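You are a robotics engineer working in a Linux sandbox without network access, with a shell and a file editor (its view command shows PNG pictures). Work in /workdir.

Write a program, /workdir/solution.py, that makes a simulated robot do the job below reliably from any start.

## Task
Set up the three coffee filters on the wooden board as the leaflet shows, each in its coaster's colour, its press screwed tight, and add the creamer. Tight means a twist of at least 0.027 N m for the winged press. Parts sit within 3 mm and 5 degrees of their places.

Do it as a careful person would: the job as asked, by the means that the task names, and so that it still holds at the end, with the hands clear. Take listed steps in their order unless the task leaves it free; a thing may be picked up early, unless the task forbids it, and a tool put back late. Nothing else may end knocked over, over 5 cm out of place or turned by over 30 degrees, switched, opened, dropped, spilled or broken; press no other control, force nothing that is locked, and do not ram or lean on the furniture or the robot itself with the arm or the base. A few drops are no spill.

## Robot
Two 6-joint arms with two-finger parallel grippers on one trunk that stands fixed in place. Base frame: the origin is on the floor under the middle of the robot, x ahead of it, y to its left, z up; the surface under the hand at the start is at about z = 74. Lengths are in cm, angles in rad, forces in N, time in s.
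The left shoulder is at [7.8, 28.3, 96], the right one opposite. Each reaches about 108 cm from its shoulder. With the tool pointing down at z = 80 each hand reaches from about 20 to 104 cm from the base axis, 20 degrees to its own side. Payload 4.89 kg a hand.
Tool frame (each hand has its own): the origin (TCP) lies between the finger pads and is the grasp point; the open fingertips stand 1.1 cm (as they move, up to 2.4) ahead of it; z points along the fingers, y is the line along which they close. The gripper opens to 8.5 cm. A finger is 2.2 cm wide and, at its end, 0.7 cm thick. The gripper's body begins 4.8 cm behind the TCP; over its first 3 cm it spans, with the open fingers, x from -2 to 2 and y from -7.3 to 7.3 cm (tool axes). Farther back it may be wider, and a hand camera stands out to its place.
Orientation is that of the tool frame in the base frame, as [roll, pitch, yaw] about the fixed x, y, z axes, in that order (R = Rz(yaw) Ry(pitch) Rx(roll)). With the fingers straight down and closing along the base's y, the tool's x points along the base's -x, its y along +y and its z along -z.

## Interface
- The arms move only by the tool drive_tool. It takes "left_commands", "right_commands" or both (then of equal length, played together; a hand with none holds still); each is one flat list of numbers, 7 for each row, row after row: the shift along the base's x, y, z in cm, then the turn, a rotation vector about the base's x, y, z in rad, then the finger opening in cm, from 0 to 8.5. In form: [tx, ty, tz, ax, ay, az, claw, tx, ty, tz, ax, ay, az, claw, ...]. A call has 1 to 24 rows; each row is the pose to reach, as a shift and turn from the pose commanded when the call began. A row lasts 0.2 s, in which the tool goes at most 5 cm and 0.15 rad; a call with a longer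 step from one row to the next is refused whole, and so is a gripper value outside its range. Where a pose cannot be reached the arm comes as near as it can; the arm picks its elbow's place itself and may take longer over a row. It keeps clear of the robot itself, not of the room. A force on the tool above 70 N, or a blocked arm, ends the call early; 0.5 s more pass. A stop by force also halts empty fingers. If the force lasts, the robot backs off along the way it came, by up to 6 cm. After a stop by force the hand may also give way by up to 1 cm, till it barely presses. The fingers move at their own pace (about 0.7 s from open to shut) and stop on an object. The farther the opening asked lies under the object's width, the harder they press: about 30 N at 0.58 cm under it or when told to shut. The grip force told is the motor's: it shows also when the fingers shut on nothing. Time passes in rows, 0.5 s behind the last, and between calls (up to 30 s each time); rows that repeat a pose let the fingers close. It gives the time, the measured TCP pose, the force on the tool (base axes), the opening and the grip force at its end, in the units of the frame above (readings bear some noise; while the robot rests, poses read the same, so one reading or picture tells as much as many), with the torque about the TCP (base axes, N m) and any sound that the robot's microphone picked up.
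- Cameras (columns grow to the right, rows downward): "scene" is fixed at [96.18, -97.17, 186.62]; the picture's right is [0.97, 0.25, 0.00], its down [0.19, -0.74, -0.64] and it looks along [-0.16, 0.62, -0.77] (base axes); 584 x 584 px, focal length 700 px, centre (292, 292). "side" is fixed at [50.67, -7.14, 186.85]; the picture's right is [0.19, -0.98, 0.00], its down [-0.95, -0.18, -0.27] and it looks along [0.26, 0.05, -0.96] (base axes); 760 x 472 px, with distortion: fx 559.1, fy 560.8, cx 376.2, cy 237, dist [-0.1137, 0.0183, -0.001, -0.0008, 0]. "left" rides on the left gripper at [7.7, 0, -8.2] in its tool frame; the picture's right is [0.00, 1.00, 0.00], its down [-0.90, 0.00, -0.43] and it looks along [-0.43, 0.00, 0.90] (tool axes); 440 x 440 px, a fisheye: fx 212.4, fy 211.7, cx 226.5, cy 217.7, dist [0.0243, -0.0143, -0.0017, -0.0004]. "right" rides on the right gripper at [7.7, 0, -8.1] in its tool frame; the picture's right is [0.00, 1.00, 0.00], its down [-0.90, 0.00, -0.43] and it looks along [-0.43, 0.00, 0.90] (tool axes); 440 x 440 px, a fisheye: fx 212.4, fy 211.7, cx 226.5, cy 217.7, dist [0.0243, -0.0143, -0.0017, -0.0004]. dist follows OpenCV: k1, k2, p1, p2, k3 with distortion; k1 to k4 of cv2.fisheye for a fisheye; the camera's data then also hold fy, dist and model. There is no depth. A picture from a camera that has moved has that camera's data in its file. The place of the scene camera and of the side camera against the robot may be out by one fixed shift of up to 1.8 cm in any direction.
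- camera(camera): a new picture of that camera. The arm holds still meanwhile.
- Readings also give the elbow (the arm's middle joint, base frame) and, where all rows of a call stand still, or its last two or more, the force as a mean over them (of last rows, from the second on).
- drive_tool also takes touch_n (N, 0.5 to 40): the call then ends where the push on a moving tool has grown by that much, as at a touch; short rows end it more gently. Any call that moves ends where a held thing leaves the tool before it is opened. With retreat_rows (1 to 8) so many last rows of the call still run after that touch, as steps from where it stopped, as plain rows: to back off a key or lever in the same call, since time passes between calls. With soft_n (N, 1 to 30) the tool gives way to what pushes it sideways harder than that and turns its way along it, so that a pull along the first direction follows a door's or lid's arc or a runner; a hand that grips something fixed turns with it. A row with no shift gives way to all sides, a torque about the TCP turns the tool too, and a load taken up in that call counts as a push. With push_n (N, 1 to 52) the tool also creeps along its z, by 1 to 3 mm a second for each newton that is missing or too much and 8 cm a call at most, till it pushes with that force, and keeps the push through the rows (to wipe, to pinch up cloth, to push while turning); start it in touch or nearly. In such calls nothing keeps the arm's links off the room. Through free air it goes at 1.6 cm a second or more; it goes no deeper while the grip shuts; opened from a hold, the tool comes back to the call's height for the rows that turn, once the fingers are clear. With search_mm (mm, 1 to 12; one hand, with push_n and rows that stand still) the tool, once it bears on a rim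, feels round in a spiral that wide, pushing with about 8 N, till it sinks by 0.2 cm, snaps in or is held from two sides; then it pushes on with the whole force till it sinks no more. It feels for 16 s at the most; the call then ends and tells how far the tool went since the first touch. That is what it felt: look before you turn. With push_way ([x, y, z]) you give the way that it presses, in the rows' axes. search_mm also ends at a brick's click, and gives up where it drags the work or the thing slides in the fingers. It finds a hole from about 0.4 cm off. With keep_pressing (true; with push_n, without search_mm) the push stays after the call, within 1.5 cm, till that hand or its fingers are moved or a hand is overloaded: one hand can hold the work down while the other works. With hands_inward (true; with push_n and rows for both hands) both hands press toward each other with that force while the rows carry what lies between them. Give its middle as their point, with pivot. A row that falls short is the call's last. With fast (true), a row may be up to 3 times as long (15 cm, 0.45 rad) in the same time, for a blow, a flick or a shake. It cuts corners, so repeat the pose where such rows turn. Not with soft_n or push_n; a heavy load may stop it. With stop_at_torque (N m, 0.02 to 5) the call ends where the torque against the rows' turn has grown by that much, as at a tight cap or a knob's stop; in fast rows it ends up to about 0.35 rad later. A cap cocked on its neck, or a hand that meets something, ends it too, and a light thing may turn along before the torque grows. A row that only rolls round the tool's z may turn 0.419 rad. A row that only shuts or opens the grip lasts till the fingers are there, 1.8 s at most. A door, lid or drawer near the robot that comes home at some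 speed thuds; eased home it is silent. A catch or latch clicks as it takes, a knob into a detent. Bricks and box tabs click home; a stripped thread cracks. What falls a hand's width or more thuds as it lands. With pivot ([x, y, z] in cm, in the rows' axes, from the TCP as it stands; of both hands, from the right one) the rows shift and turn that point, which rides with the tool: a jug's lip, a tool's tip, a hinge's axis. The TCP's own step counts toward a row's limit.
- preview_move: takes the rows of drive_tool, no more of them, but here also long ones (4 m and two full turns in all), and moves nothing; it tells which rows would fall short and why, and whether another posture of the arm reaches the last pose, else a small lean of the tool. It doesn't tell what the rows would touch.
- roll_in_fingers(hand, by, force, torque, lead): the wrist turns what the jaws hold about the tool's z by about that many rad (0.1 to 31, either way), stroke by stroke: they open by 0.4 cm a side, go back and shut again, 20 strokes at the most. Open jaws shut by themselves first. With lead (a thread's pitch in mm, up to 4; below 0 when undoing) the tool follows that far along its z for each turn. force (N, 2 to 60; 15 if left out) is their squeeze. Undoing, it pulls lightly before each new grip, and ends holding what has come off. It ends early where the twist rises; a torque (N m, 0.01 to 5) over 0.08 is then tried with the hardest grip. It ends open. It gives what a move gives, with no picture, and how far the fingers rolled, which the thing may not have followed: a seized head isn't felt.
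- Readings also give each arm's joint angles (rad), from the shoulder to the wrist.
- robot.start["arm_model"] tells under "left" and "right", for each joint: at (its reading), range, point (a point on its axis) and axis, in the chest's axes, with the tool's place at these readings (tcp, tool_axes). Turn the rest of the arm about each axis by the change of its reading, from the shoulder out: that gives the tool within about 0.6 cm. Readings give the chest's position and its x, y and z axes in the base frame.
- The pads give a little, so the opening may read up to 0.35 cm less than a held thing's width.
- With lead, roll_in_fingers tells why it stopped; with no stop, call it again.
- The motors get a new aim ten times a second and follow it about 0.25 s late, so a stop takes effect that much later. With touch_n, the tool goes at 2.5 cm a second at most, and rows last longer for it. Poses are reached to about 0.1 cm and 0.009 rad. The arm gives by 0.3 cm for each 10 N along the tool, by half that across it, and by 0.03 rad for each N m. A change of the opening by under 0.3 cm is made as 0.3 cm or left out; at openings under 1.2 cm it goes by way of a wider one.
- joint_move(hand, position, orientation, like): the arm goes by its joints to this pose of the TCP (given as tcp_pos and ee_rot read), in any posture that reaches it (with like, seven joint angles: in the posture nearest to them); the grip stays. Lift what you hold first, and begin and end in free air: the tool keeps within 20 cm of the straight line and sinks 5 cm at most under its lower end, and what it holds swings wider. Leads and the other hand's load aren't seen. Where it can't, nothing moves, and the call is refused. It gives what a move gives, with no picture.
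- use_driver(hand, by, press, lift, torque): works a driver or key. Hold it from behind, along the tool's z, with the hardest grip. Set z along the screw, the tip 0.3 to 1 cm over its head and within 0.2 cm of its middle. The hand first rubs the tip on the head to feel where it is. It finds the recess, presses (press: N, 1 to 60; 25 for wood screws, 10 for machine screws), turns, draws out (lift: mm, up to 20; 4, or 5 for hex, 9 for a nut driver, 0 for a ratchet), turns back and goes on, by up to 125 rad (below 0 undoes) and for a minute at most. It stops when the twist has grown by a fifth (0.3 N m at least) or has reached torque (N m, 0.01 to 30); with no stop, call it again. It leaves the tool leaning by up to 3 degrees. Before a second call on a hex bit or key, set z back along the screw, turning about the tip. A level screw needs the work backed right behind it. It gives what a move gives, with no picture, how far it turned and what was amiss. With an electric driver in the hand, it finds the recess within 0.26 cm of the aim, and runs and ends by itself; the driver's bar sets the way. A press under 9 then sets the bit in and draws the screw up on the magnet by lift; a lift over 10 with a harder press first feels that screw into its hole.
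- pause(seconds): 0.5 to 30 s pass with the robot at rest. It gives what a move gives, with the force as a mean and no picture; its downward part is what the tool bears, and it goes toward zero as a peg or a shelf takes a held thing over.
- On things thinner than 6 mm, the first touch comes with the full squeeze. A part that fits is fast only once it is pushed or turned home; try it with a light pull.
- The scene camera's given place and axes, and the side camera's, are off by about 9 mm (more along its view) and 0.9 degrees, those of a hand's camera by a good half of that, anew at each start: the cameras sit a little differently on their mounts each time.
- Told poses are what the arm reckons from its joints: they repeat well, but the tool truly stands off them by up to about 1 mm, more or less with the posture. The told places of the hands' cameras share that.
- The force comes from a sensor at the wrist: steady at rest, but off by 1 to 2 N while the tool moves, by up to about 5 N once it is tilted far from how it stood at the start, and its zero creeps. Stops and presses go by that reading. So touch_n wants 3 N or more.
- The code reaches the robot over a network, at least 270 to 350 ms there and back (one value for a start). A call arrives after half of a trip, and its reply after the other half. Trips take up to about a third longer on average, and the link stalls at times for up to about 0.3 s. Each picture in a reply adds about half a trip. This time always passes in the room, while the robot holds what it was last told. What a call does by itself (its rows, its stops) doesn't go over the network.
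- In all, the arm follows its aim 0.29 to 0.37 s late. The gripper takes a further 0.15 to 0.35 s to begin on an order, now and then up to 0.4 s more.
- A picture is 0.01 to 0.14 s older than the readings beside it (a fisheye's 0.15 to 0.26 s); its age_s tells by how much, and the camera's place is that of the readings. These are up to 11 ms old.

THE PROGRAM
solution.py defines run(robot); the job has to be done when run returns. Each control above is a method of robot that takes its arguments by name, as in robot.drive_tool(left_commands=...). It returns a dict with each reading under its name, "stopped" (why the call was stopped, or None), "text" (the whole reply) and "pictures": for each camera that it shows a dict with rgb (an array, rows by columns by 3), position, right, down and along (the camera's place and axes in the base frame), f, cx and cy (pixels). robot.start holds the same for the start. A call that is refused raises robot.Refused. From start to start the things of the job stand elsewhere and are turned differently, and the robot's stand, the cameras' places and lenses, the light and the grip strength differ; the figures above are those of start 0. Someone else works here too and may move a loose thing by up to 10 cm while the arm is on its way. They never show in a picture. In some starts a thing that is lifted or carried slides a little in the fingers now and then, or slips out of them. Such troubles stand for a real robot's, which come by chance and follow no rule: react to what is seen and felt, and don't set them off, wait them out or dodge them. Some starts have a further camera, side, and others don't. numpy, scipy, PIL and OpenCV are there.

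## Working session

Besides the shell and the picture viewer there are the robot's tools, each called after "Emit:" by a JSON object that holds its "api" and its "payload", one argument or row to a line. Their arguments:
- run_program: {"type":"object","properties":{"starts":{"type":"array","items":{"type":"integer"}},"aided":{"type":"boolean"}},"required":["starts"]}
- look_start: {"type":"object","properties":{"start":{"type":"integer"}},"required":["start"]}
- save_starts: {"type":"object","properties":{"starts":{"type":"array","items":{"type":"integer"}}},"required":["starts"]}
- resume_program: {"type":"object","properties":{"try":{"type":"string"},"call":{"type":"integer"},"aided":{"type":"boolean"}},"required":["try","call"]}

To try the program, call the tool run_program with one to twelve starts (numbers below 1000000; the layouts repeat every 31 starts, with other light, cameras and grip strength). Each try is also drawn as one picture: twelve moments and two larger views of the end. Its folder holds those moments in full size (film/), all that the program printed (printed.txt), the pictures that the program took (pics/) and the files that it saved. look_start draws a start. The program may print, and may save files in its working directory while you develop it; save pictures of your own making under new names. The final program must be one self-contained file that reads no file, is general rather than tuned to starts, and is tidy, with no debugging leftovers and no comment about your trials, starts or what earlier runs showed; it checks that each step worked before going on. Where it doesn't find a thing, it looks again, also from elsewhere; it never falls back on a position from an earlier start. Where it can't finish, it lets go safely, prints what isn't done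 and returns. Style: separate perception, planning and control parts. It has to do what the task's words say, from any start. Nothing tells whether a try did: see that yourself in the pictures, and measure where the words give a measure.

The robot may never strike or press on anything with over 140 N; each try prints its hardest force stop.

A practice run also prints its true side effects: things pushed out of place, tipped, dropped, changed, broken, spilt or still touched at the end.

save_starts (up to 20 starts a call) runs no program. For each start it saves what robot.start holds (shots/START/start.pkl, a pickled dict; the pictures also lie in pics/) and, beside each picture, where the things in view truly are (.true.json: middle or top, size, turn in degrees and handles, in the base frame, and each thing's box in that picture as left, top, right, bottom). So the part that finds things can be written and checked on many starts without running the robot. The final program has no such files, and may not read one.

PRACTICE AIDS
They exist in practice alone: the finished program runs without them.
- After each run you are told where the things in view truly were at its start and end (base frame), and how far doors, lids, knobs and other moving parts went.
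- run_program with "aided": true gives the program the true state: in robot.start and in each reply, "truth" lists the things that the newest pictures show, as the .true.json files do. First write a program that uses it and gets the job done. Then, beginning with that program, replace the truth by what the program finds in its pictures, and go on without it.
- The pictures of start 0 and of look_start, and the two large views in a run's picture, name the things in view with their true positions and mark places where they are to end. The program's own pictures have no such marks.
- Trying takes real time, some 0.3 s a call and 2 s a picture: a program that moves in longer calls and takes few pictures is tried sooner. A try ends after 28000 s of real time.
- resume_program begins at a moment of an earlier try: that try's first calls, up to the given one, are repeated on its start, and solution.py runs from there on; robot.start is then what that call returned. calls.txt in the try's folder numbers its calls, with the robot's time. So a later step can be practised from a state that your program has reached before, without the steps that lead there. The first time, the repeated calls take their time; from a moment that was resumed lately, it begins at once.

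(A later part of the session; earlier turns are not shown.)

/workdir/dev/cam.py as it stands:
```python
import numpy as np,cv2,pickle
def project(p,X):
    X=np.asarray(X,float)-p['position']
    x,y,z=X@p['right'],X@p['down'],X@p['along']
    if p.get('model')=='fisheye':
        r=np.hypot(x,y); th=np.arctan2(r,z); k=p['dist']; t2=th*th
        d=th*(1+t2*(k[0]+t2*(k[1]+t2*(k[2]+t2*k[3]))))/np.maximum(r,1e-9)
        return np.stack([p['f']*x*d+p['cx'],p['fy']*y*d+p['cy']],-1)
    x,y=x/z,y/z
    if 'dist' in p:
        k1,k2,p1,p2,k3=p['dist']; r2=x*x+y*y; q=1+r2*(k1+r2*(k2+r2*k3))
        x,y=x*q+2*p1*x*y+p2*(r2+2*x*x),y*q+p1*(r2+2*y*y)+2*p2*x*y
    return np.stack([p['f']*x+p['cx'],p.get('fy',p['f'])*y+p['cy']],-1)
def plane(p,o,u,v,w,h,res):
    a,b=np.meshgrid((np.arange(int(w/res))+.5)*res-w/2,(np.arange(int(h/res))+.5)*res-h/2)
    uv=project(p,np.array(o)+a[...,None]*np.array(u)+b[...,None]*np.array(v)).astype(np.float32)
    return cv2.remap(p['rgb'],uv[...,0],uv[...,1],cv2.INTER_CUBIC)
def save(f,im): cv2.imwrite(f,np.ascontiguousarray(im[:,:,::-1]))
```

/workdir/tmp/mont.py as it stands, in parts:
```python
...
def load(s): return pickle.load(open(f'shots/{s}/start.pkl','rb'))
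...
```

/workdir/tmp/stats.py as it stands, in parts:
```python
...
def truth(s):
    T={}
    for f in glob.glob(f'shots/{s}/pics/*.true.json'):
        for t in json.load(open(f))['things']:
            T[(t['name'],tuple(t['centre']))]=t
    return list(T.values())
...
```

View /workdir/tmp/a.png

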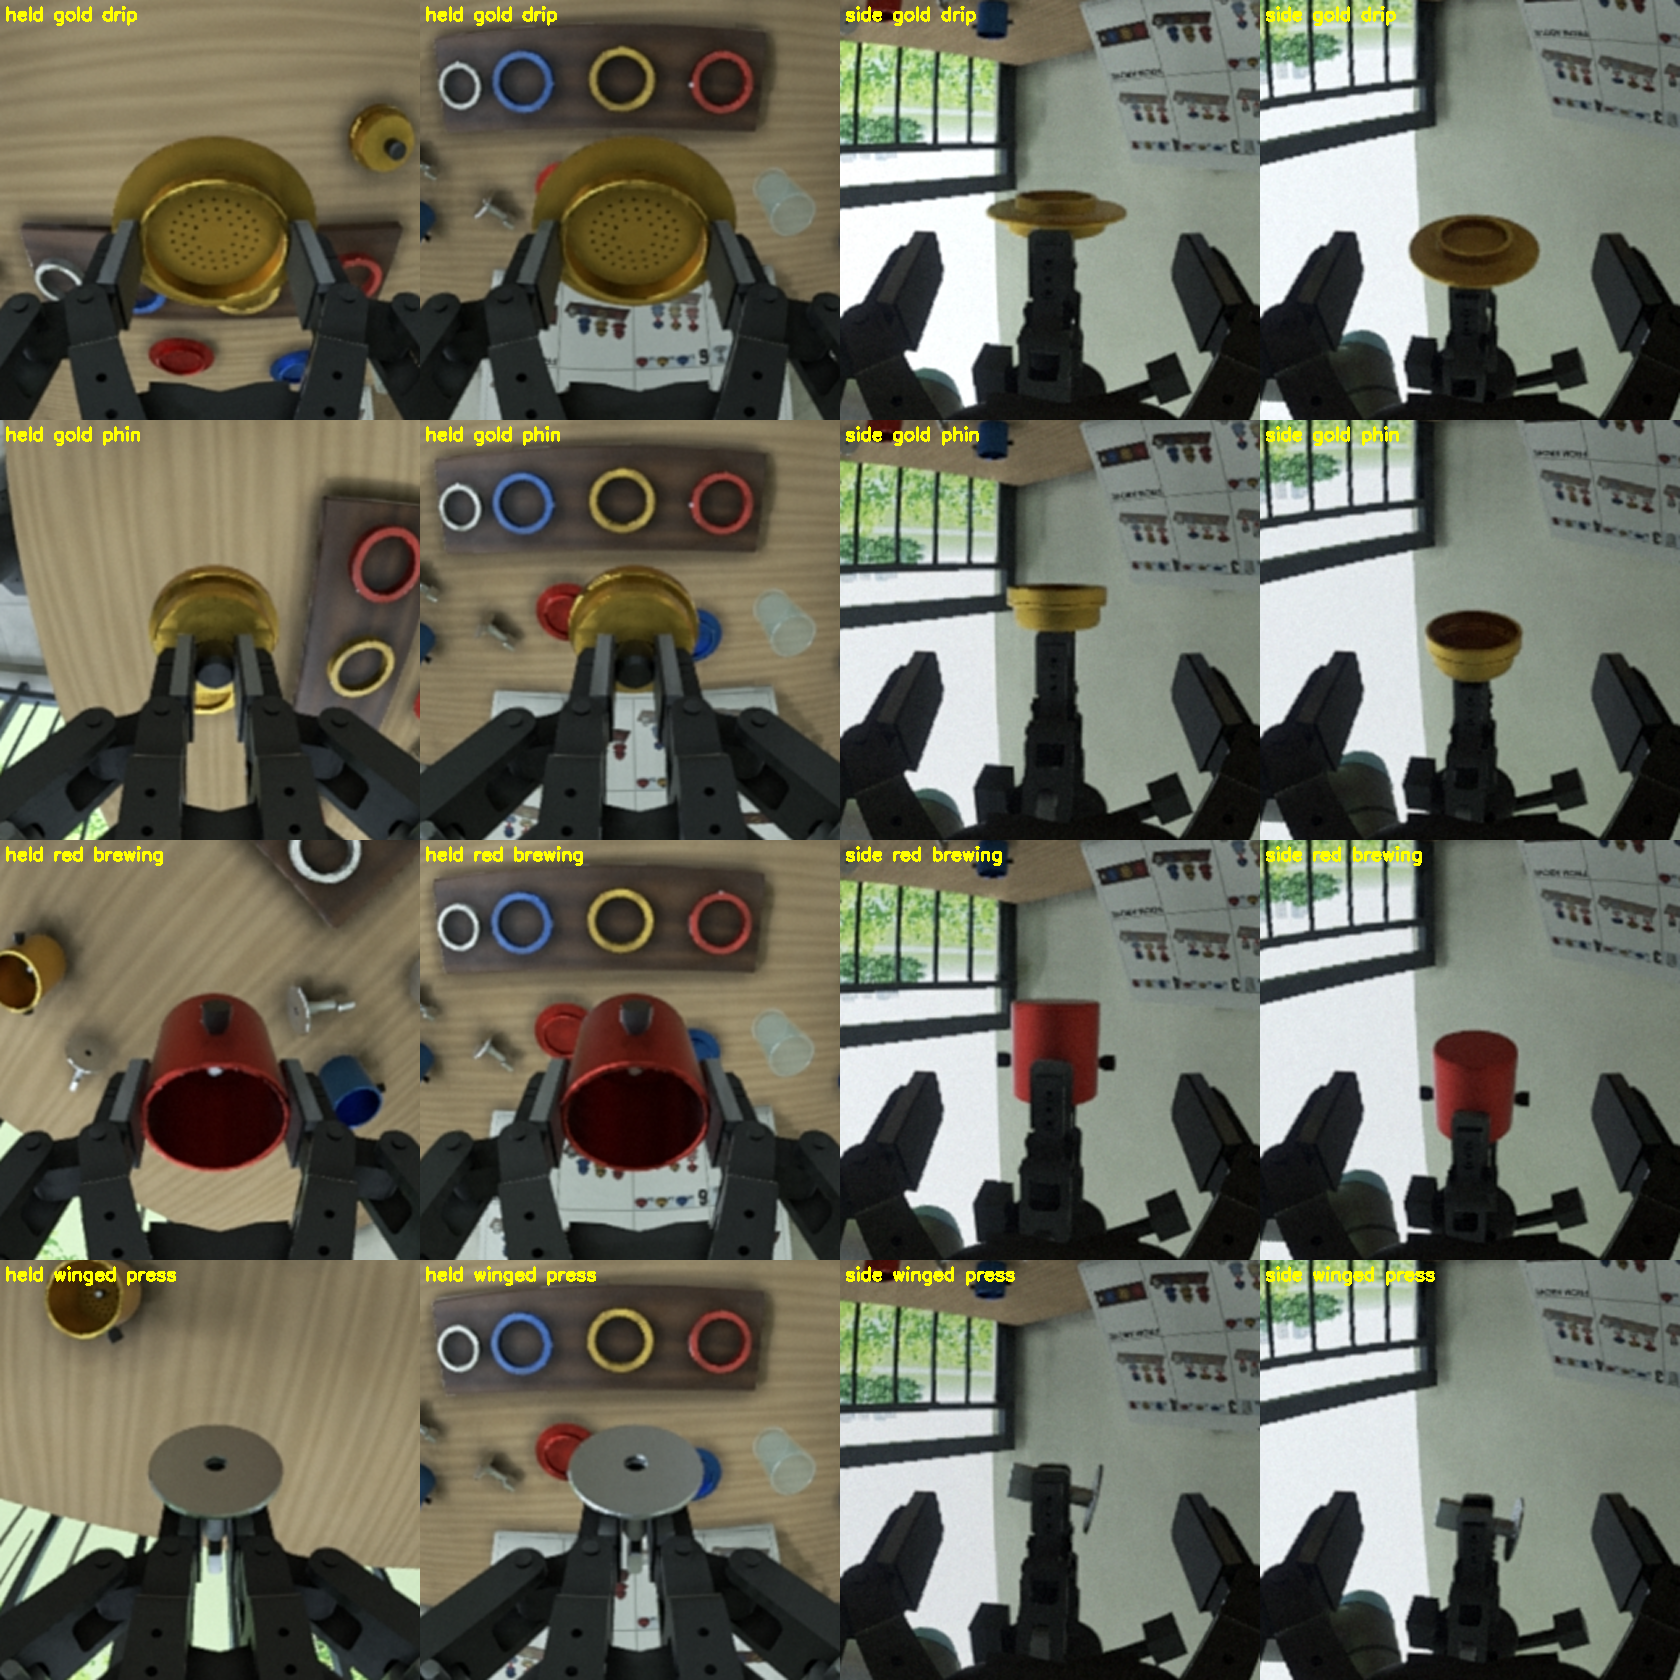

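```bash
cd /workdir; python3 - <<'E'
import sys; sys.path.insert(0,'dev'); sys.path.insert(0,'tmp')
from cam import *; from stats import truth
import matplotlib
E
python3 - <<'E'
import sys; sys.path.insert(0,'dev'); sys.path.insert(0,'tmp')
from cam import *; from stats import truth
np.set_printoptions(precision=2,suppress=True,linewidth=200)
canvas=np.full((800,1600,3),255,np.uint8)
col={'short glass':(0,200,0),'china creamer':(0,0,0),'winged press':(150,150,150)}
tabs=[]
for s in range(40):
    d=pickle.load(open(f'shots/{s}/start.pkl','rb')); T=truth(s)
    for h in('left','right'):
        p=d['pictures'][h]; c=p['position']
        im=plane(p,[max(c[0],58),c[1],74],[0,-1,0],[-1,0,0],24,20,0.3).reshape(-1,3).astype(float)
        tab=np.median(im,0); 
        g=p['rgb'].astype(np.float32); hp=g-cv2.GaussianBlur(g,(0,0),1.5); u,v=project(p,[max(c[0],55),c[1],74]).astype(int)
        tabs.append([*tab,np.log(tab[0]/tab[1]),np.log(tab[2]/tab[1]),1.48*np.median(abs(hp[v-20:v+20,u-20:u+20,1])),p['f']])
        for t in T:
            X=np.array(t['centre']); 
            if 'plate' in t['name']: X=X+[0,0,0]
            uv=project(p,X)
            if uv[1]>255 or np.hypot(*(uv-220))>170: continue
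            u,v=uv.astype(int); w=1 if 'press' in t['name'] else 5
            px=np.median(g[v-w:v+w+1,u-w:u+w+1].reshape(-1,3),0)
            f=np.log((px+4)/(tab+4)); n=t['name']
            cc=col.get(n) or {'red':(255,0,0),'gol':(220,170,0),'blu':(0,0,255)}[n[:3]]
            cv2.circle(canvas,(int(350+(f[0]-f[1])*200),int(500-(f[2]-f[1])*250)),3,cc,-1)
            cv2.circle(canvas,(int(1300+(f.mean())*200),int(500-(f[2]-f[0])*180)),3,cc,-1)
for k in np.arange(-2,2.1,.5):
    cv2.line(canvas,(int(350+k*200),0),(int(350+k*200),800),(0,0,0) if k==0 else (220,220,220)); cv2.line(canvas,(0,int(500-k*250)),(780,int(500-k*250)),(0,0,0) if k==0 else (220,220,220))
    cv2.line(canvas,(int(1300+k*200),0),(int(1300+k*200),800),(0,0,0) if k==0 else (220,220,220)); cv2.line(canvas,(850,int(500-k*180)),(1600,int(500-k*180)),(0,0,0) if k==0 else (220,220,220))
tabs=np.array(tabs); print(tabs.min(0),np.median(tabs,0),tabs.max(0),sep='\n')
order=[tabs[:,1].argmin(),tabs[:,1].argmax(),tabs[:,5].argmax(),(tabs[:,3]-tabs[:,4]).argmin()]
ims=[cv2.resize(pickle.load(open(f'shots/{i//2}/start.pkl','rb'))['pictures'][('left','right')[i%2]]['rgb'],(400,400)) for i in order]
save('tmp/a.png',np.vstack([canvas,np.hstack(ims)])); print(order)
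E
```

```text
[ 73.    64.    54.     0.02  -0.29   1.02 212.4 ]
[108.    97.5   82.     0.1   -0.18   1.85 212.4 ]
[171.   152.   124.     0.19  -0.08   3.14 212.4 ]
[np.int64(34), np.int64(60), np.int64(61), np.int64(79)]Traceback (most recent call last):
  File "<stdin>", line 3, in <module>
ModuleNotFoundError: No module named 'matplotlib'
```

View /workdir/tmp/a.png

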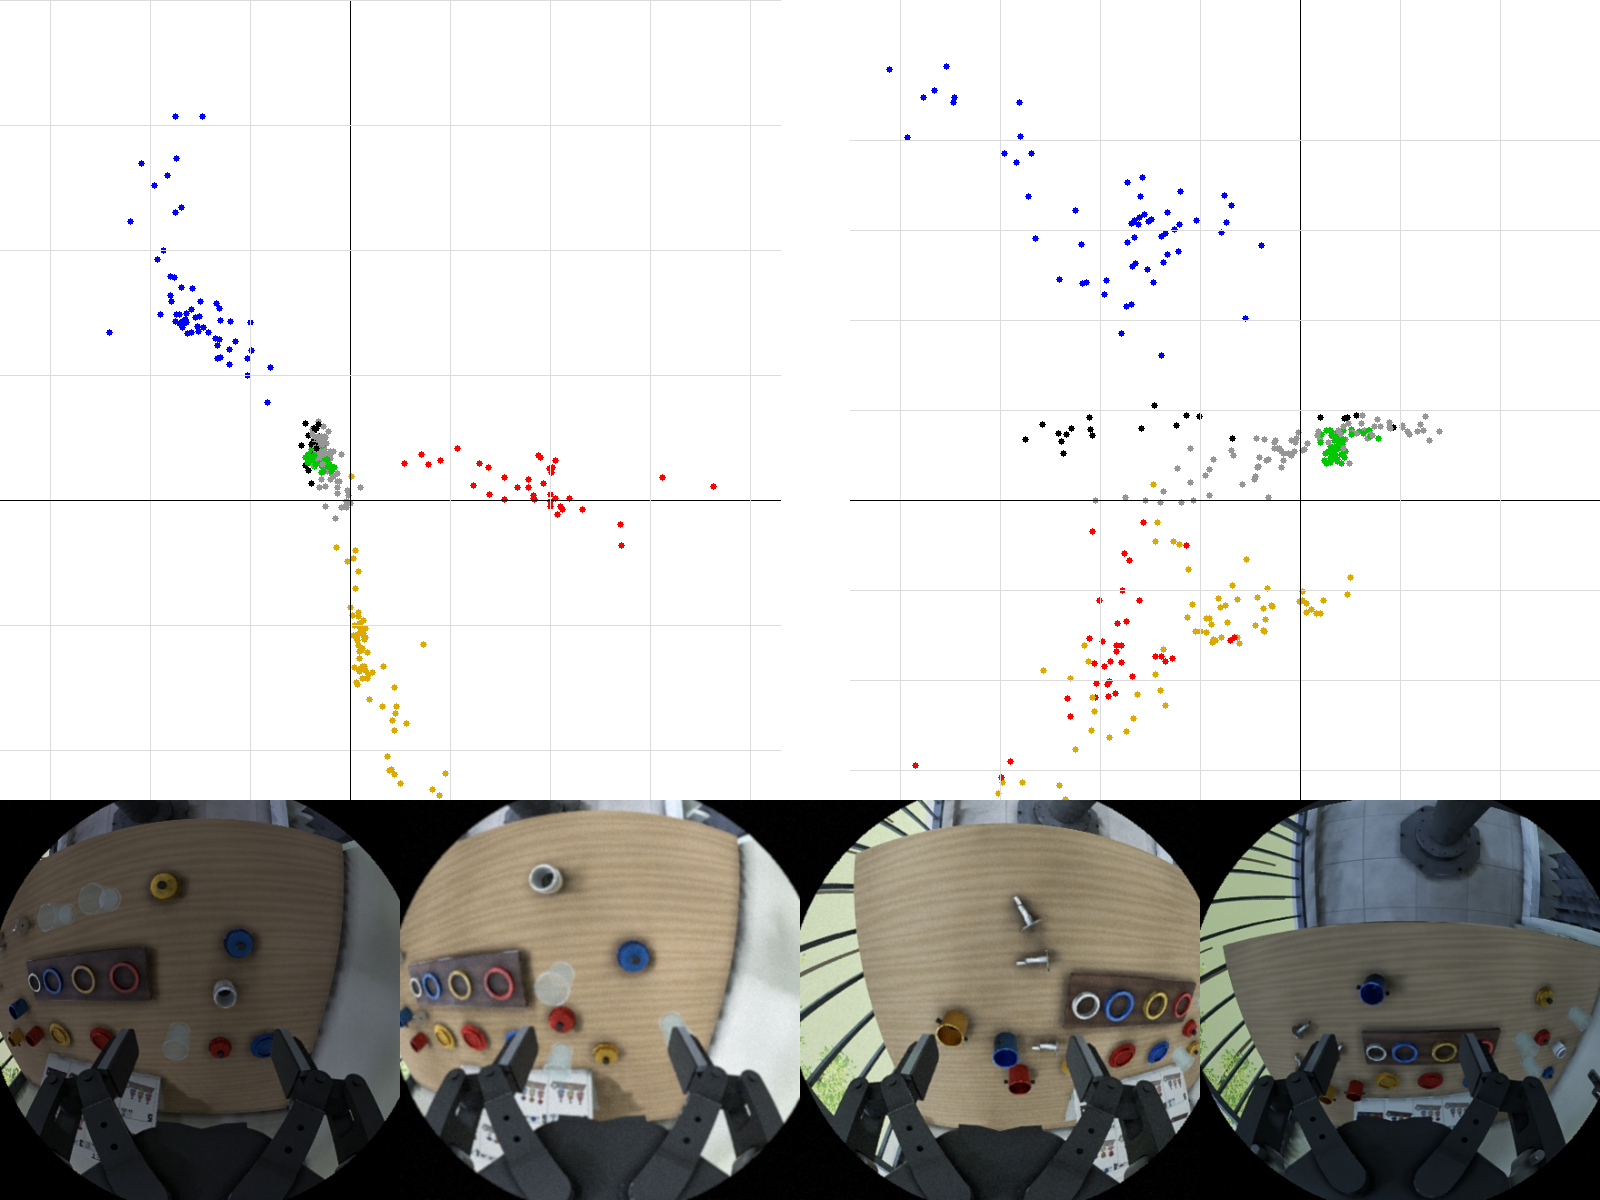

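```bash
cd /workdir; cat > dev/meas.py <<'E'
import numpy as np, cv2, pickle, sys
from scipy.spatial.transform import Rotation as Rot
from cam import project as proj0, save
np.set_printoptions(precision=3,suppress=True,linewidth=200)
def cam(p,m):
    A=np.column_stack([p['right'],p['down'],p['along']]); B=A@Rot.from_rotvec(m[3:]).as_matrix()
    q=dict(p); q.update(position=p['position']+A@m[:3],right=B[:,0],down=B[:,1],along=B[:,2]); return q
def hidden(P,eye,solids,eps=.04):
    D=eye-P; a=D[:,0]**2+D[:,1]**2+1e-12; b=P[:,0]*D[:,0]+P[:,1]*D[:,1]; c0=P[:,0]**2+P[:,1]**2
    out=np.zeros(len(P),bool)
    for r0,z0,r1,z1 in solids:
        r=min(r0,r1)-eps; disc=b*b-a*(c0-r*r); s=np.sqrt(np.maximum(disc,0))
        ta,tb=(z0+eps-P[:,2])/D[:,2],(z1-eps-P[:,2])/D[:,2]
        lo=np.maximum(np.maximum((-b-s)/a,np.minimum(ta,tb)),0); hi=np.minimum((-b+s)/a,np.maximum(ta,tb))
        out|=(disc>0)&(hi>lo)
    return out
A=np.linspace(0,2*np.pi,60,endpoint=False)
def contour(shape,eye):
    solids,circles=shape; P=[];T=[]
    for r,z in circles+[c for s in solids for c in (s[:2],s[2:])]:
        P.append(np.c_[r*np.cos(A),r*np.sin(A),A*0+z]); T.append(np.c_[-np.sin(A),np.cos(A),A*0])
    ok=[np.ones(len(P)*len(A),bool)]
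    for r0,z0,r1,z1 in solids:
        re=r0+(r1-r0)*(eye[2]-z0)/(z1-z0); q=re/np.hypot(*eye[:2]); t=np.linspace(.1,.9,10)[:,None]
        for sg in(-1,1):
            a=np.arctan2(eye[1],eye[0])+sg*np.arccos(np.clip(q,-1,1)); u=np.array([np.cos(a),np.sin(a),0])
            p0,p1=r0*u+[0,0,z0],r1*u+[0,0,z1]; P.append(p0+t*(p1-p0)); T.append(np.tile((p1-p0)/np.linalg.norm(p1-p0),(10,1))); ok.append(np.full(10,abs(q)<.9))
    P=np.vstack(P); return P,np.vstack(T),np.concatenate(ok)
def fit(build,x,prior,sigmas=(6,4,3,2,1.5,1,1,.8,.8)):
    x=np.array(x,float); x0=x.copy()
    def pts(x):
        out=[]
        for p,shape,(o,R) in build(x):
            eye=(p['position']-o)@R; P,T,ok=contour(shape,eye); out.append((p,P,T,ok,eye,shape,o,R,proj0(p,P@R.T+o)))
        return out
    for sg in sigmas:
        cur=pts(x); sel=[];N=[];res=[];W=[]
        for p,P,T,ok,eye,shape,o,R,uv in cur:
            k=ok&~hidden(P,eye,shape[0])&(np.hypot(*(uv-220).T)<200)
            if 'mask' in p: k&=p['mask'](uv)
            t=proj0(p,(P+.01*T)@R.T+o)-uv; n=np.c_[-t[:,1],t[:,0]]; n/=np.linalg.norm(n,axis=1)[:,None]+1e-12
            s=np.arange(-3*sg-1,3*sg+1.01,.25); g=(uv[k,None]+s[None,:,None]*n[k,None]).astype(np.float32)
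            sel.append(k); N.append(n[k])
            if not k.any(): continue
            pr=cv2.remap(cv2.GaussianBlur(p['rgb'].astype(np.float32),(0,0),.6),g[...,0],g[...,1],cv2.INTER_CUBIC)
            e=np.linalg.norm(pr[:,4:]-pr[:,:-4],axis=2); s=s[2:-2]
            pk=np.zeros_like(e); pk[:,1:-1]=e[:,1:-1]*(e[:,1:-1]>=e[:,2:])*(e[:,1:-1]>e[:,:-2])
            sc=pk**2/(pk**2+15**2)*np.exp(-s**2/2/sg**2); j=sc.argmax(1); res.append(s[j]); W.append(sc.max(1))
        res=np.concatenate(res);W=np.concatenate(W); J=[]
        for i in range(len(x)):
            d=np.zeros(len(x)); d[i]=1e-4
            J.append(np.concatenate([((b[-1]-a[-1])[k]*n).sum(1) for a,b,k,n in zip(cur,pts(x+d),sel,N)])/1e-4)
        J=np.array(J).T; Pm=np.diag(1/np.array(prior)**2)
        x=x+np.linalg.solve(J.T@(J*W[:,None])+Pm,J.T@(W*res)-Pm@(x-x0))
    print('  rms',np.sqrt((W*res**2).sum()/W.sum()).round(3),'support',W.mean().round(2))
    return x,[(c[0],c[-1][k]) for c,k in zip(cur,sel)]
def draw(items,size=400):
    ims=[]
    for p,uv in items:
        if not len(uv): continue
        c=(uv.max(0)+uv.min(0))/2; h=(uv.max(0)-uv.min(0)).max()/2+10; k=size/2/h
        M=np.array([[k,0,size/2-k*c[0]],[0,k,size/2-k*c[1]]]); im=cv2.warpAffine(p['rgb'],M,(size,size),flags=cv2.INTER_CUBIC)
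        im=(255*(im/255)**.75).astype(np.uint8)
        for q in uv@M[:,:2].T+M[:,2]: cv2.circle(im,(int(round(q[0])),int(round(q[1]))),1,(0,255,0),-1)
        ims.append(im)
    return ims
def grid(ims,n,f='tmp/a.png'):
    ims=ims+[ims[0]*0]*(-len(ims)%n); save(f,np.vstack([np.hstack(ims[i:i+n]) for i in range(0,len(ims),n)]))
I=np.eye(3)
E
cat > dev/m1.py <<'E'
from meas import *
L=pickle.load(open('runs/006_start9/log.pkl','rb'))
for p in L: p['mask']=lambda uv:uv[:,1]<255
def build(V):
    def f(x):
        out=[]
        for p in V:
            q=cam(p,x[:6])
            for k in range(4):
                ro,ri=(x[14],x[15]) if k<3 else (x[16],x[17])
                out.append((q,([(ro,0,ro,1.2)],[(ri,1.2)]),(np.array([x[6+2*k],x[7+2*k],x[18]]),I)))
        return out
    return f
ims=[]
for V in (L[:7],L[7:14]):
    x0=[0]*6+[73,17.3,73,6.3,73,-4.7,73,-12.4,3.55,2.7,2.8,2.1,75.8]
    x,it=fit(build(V),x0,[.5]*3+[.01]*3+[1]*8+[.001]*4+[.001],sigmas=(8,8,6,6,4,3))
    x,it=fit(build(V),x,[.5]*3+[.01]*3+[1]*8+[.2]*4+[.3],sigmas=(2,2,1.5,1,1,1,.8))
    print(x); ims+=draw([it[i] for i in(1,3,13,15)])
    np.save('tmp/mount9_'+V[0]['cam']+'.npy',x[:6])
grid(ims,4)
E
PYTHONPATH=dev python3 dev/m1.py
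```

```text
Traceback (most recent call last):
  File "/workdir/dev/m1.py", line 1, in <module>
    from meas import *
  File "/workdir/dev/meas.py", line 1, in <module>
    import numpy as np, cv2, pickle, sys
ModuleNotFoundError: No module named 'cv2'
```

View /workdir/tmp/a.png

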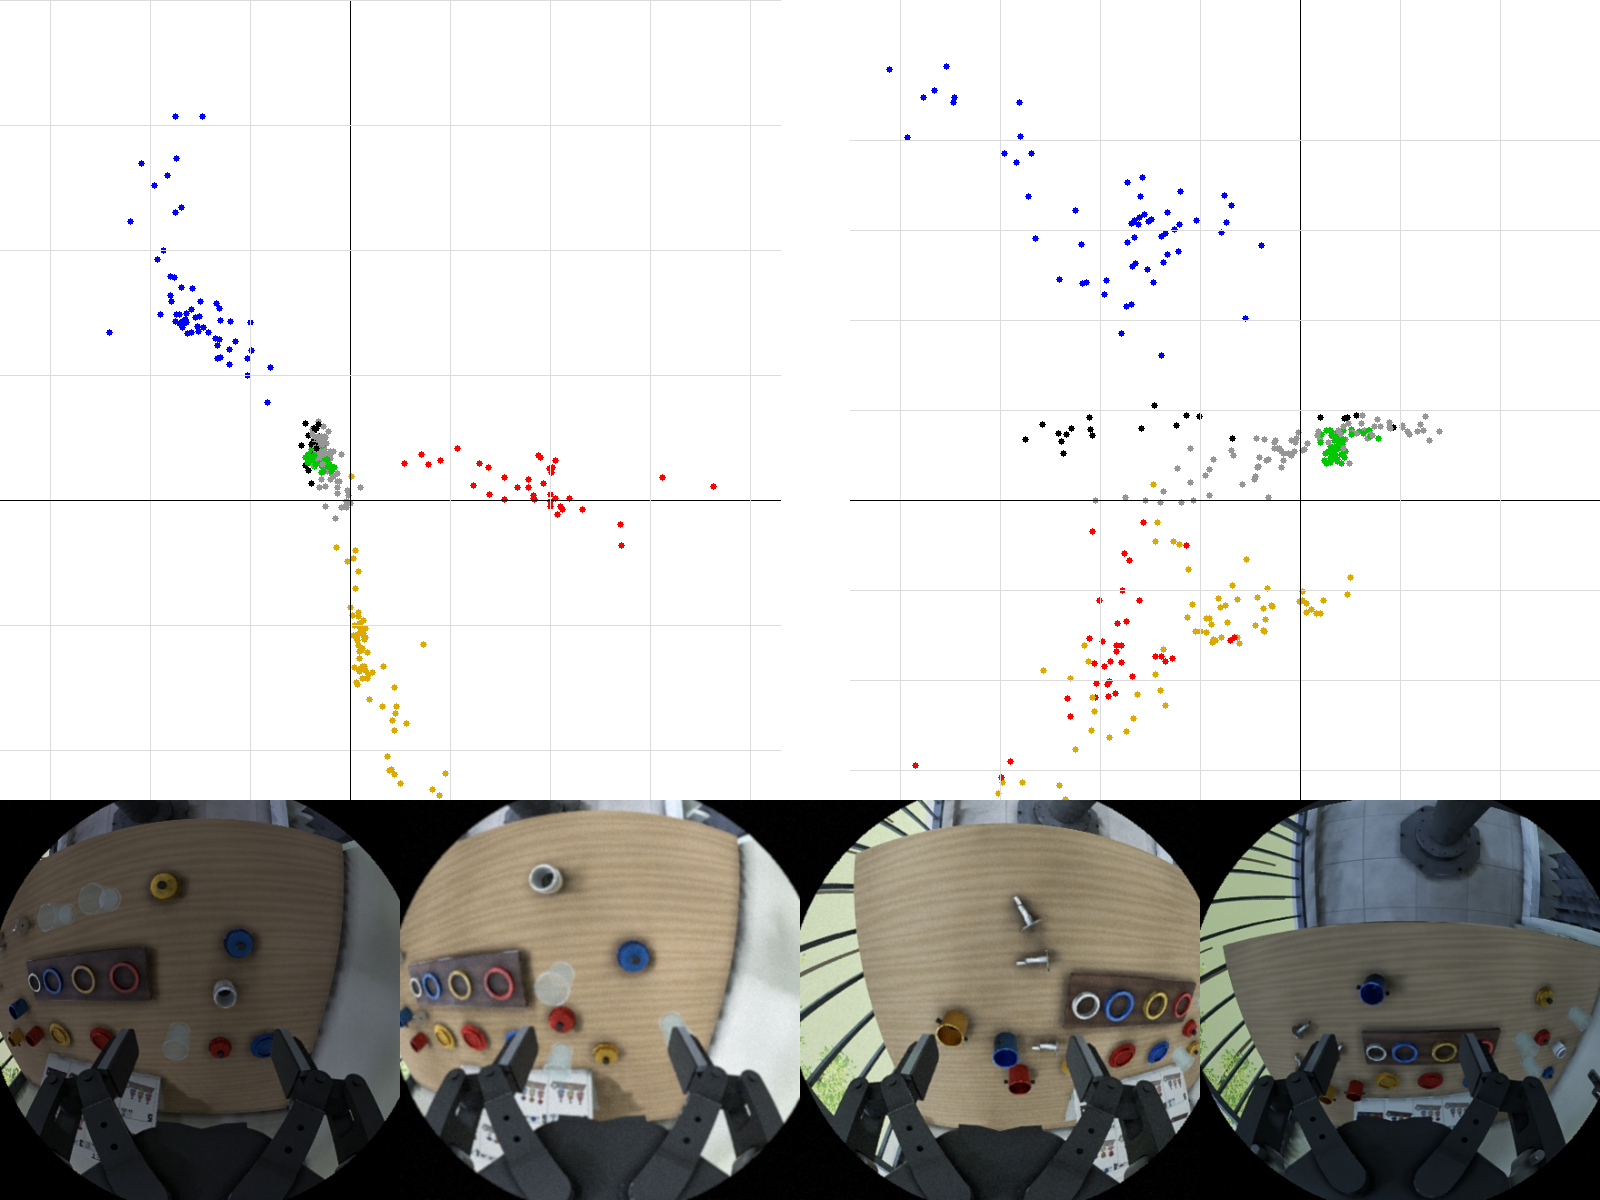

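```bash
cd /workdir; echo $PYTHONPATH; rm -f tmp/a.png; python3 dev/m1.py
```

```text
  rms 1.56 support 0.73
  rms 0.322 support 0.77
[ -0.224   0.152  -0.116  -0.001  -0.002  -0.01   72.952  15.538  72.958   5.052  72.958  -5.43   72.953 -12.92    3.283   2.583   2.595   2.086  75.825]
  rms 1.544 support 0.75
  rms 0.312 support 0.78
[ -0.181   0.055  -0.764   0.001   0.006  -0.003  73.033  15.501  73.038   5.002  73.027  -5.496  73.02  -12.99    3.291   2.587   2.601   2.081  75.813]
```

View /workdir/tmp/a.png

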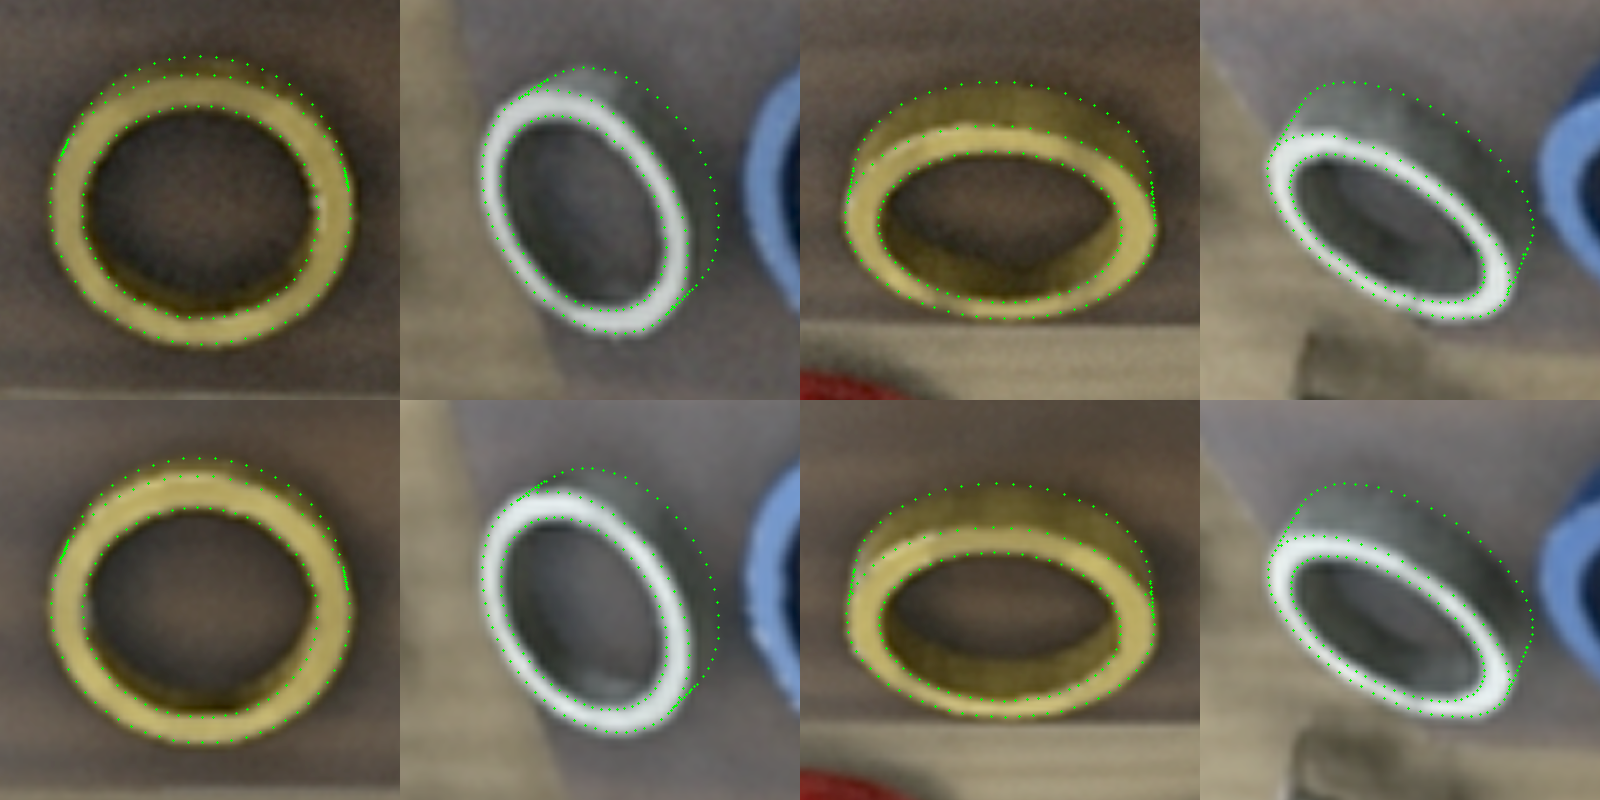

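```bash
cd /workdir; cat > dev/m2.py <<'E'
from meas import *
L=pickle.load(open('runs/006_start9/log.pkl','rb')); K=pickle.load(open('runs/005_start0/log.pkl','rb'))
for p in L+K: p['mask']=lambda uv:(uv[:,1]<252)|((abs(uv[:,0]-226)<68)&(uv[:,1]<320))
V=[K[i] for i in (1,5,7,8,9,10,3,6,0)]
def f(x):
    return [(cam(p,x[:6]),([(ro,0,ro,1.2)],[(ri,1.2)]),(np.array([x[6],x[7]+dy,75.8]),I)) for p in V for dy,ro,ri in((10.5,3.29,2.585),(0,3.29,2.585),(-10.5,3.29,2.585),(-18,2.6,2.085))]
x,_=fit(f,[0]*6+[73,-5.5],[.5]*3+[.01]*3+[1,1],sigmas=(8,8,6,6,4,3,2,1.5,1,1)); print(x)
K=[cam(p,x[:6]) if p['cam']=='right' else p for p in K]
M={h:np.load(f'tmp/mount9_{h}.npy') for h in('left','right')}
L=[cam(p,M[p['cam']]) if p['cam'] in M else p for p in L]
pickle.dump([[{k:v for k,v in p.items() if k!='mask'} for p in Z] for Z in(K,L)],open('tmp/KL.pkl','wb'))
ims=[]
def go(name,shape,d0,sets):
    global ims
    n=len(d0); x0=list(d0)
    for V,c in sets: x0+=c
    def f(x): return [(p,shape(x[:n]),(x[n+3*i:n+3*i+3],I)) for i,(V,c) in enumerate(sets) for p in V]
    pr=sum([[.5,.5,.02 if c[2]==74 else .3] for V,c in sets],[])
    x,it=fit(f,x0,[.001]*n+pr,sigmas=(4,3,2,2)); x,it=fit(f,x,[.1]*n+pr,sigmas=(2,1.5,1.2,1,1,.8,.8))
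    print(name,x[:n],x[n:]); ims+=draw(it,340)[:5]; ims+=[ims[0]*0]*(-len(ims)%5)
def held(i,z): 
    o=L[i]['other'][0]; return [o[0],o[1],o[2]-z]
go('plate',lambda d:([(d[0],0,d[0],d[1]),(d[2],d[1],d[2],d[3]),(d[4],d[3],d[4],d[5])],[(d[6],d[5])]),[2.4,.6,4.1,.8,2.9,1.9,2.65],[([K[4],K[5],L[19]][:2],[85.8,-33.9,74]),([L[19]],[58.1,2,74]),([L[22],L[23]],held(22,3.11))])
go('lid',lambda d:([(d[0],0,d[0],d[1]),(d[2],d[1],d[2],d[3]),(d[4],d[3],d[4],d[5])],[]),[2.9,.9,2.55,2.3,.8,3.9],[([K[6],K[7]],[58.2,3.7,74]),([L[27],L[28]],held(27,4.6))])
go('cup',lambda d:([(d[0],0,d[1],d[2])],[(d[3],d[2])]),[2.5,2.55,5.5,2.35],[([K[0],K[1]],[58.4,-28,74]),([L[32],L[33]],held(32,5))])
go('glass',lambda d:([(d[0],0,d[1],d[2])],[(d[3],d[2])]),[2.5,2.85,7.5,2.65],[([K[10],K[11]],[89.3,2.7,74]),([L[1],L[3],L[5],L[8],L[10],L[12]],[86.5,24.3,74])])
grid(ims,5)
E
python3 dev/m2.py
```

```text
  rms 0.443 support 0.73
[ 0.035 -0.013  0.107 -0.009  0.004  0.002 72.959 -5.022]
  rms 0.886 support 0.63
  rms 0.488 support 0.53
plate [2.357 0.836 4.103 0.933 2.878 1.85  2.636] [ 85.751 -33.827  74.009  58.128   2.056  73.981  75.162   5.921  99.898]
  rms 1.096 support 0.55
  rms 0.466 support 0.46
lid [2.864 0.807 2.483 2.078 0.787 3.903] [58.145  3.72  73.833 75.02   6.062 98.177]
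  rms 0.67 support 0.72
  rms 0.427 support 0.61
cup [2.447 2.512 5.484 2.318] [ 58.365 -28.024  73.953  75.118   5.987  97.939]
  rms 0.79 support 0.45
  rms 0.428 support 0.37
glass [2.499 2.854 7.524 2.6  ] [89.236  2.737 74.036 86.533 24.361 74.006]
```

View /workdir/tmp/a.png

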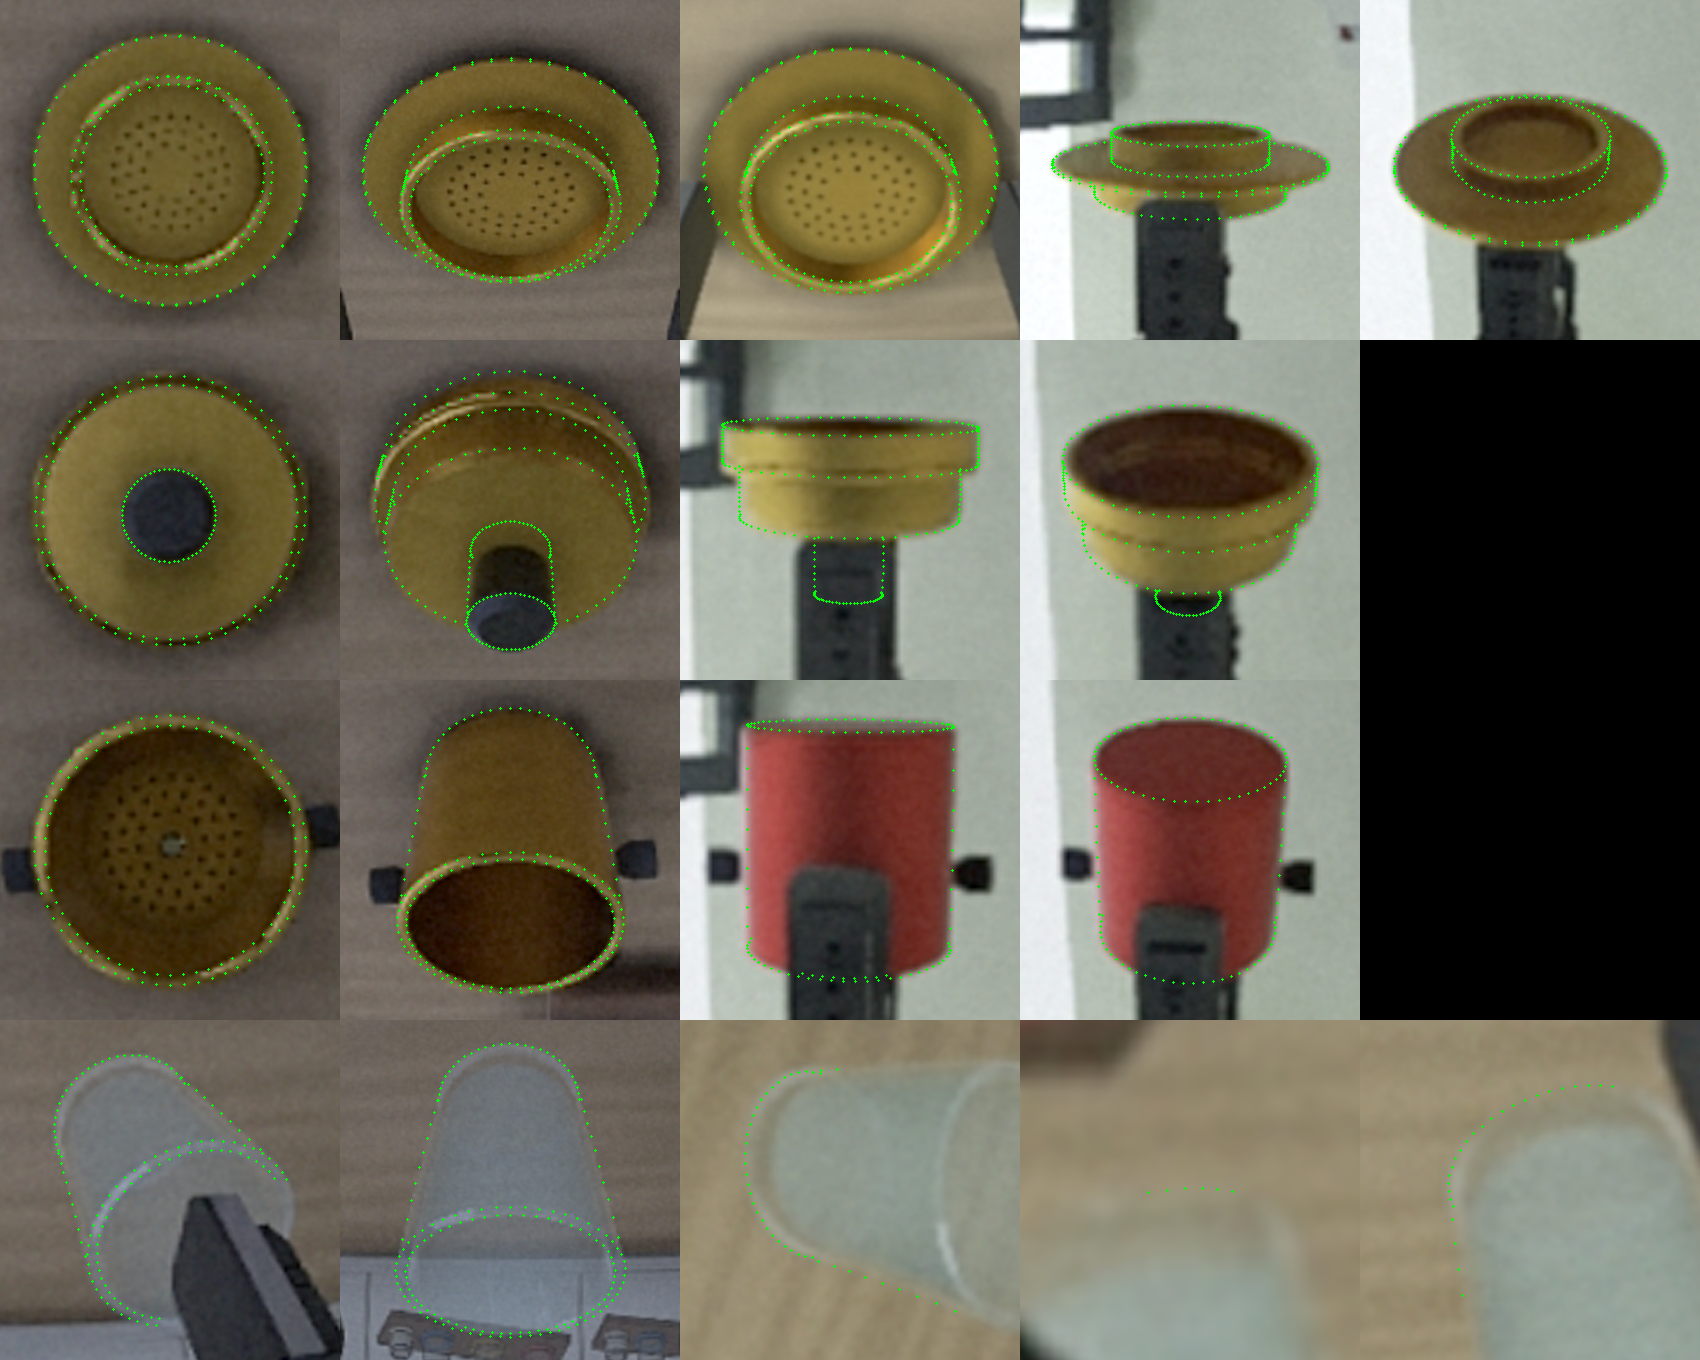

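```bash
cd /workdir; cat > dev/m3.py <<'E'
from meas import *
from cam import plane
K,L=pickle.load(open('tmp/KL.pkl','rb'))
def show(p,o,u,v,w=7,h=7):
    im=plane(p,o,u,v,w,h,w/420); im=(255*(im/255)**.7).astype(np.uint8)
    for k in range(-3,4):
        c=int(210+k*420/w); cv2.line(im,(c,0),(c,420),(0,200,0) if k else (255,0,0),1); cv2.line(im,(0,c),(420,c),(0,200,0) if k else (255,0,0),1)
    return im
y=np.radians(148); t=np.radians(12); a=np.array([np.cos(y)*np.cos(t),np.sin(y)*np.cos(t),-np.sin(t)]); s=np.array([-np.sin(y),np.cos(y),0]); n=np.cross(a,s)
c=np.array([68.3,-39.6,75.6])
ims=[show(K[2],c,a,-s),show(K[3],c,a,-n),show(K[12],c,a,-s),show(K[13],c-2.6*a,s,-n)]
o,R=L[37]['other']; 
c=o+[0,0,75.6-76.71]; y=np.radians(-130); a=np.array([np.cos(y)*np.cos(t),np.sin(y)*np.cos(t),-np.sin(t)]); s=np.array([-np.sin(y),np.cos(y),0]); n=np.cross(a,s)
ims+=[show(L[37],c,a,-n)]
o,R=L[32]['other']; ims+=[show(L[32],o+[0,0,-5.03+2.75],R[:,0],[0,0,-1],8,8)]
best=None
for s_ in range(40):
    d=pickle.load(open(f'shots/{s_}/start.pkl','rb'))
    import json
    T=[t for t in json.load(open(f'shots/{s_}/pics/000_scene.true.json'))['things'] if 'creamer' in t['name']]
    if s_ in(14,2) and T:
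        p=d['pictures']['scene']; b=T[0]['box']; 
        im=cv2.resize(p['rgb'][(b[1]+b[3])//2-22:(b[1]+b[3])//2+22,(b[0]+b[2])//2-22:(b[0]+b[2])//2+22],(420,420),interpolation=cv2.INTER_CUBIC); ims.append(im)
grid(ims,4)
E
python3 dev/m3.py
```

```text
Traceback (most recent call last):
  File "/workdir/dev/m3.py", line 24, in <module>
    grid(ims,4)
    ~~~~^^^^^^^
  File "/workdir/dev/meas.py", line 68, in grid
    ims=ims+[ims[0]*0]*(-len(ims)%n); save(f,np.vstack([np.hstack(ims[i:i+n]) for i in range(0,len(ims),n)]))
                                                        ~~~~~~~~~^^^^^^^^^^^^
ValueError: all the input array dimensions except for the concatenation axis must match exactly, but along dimension 0, the array at index 0 has size 420 and the array at index 1 has size 419
```

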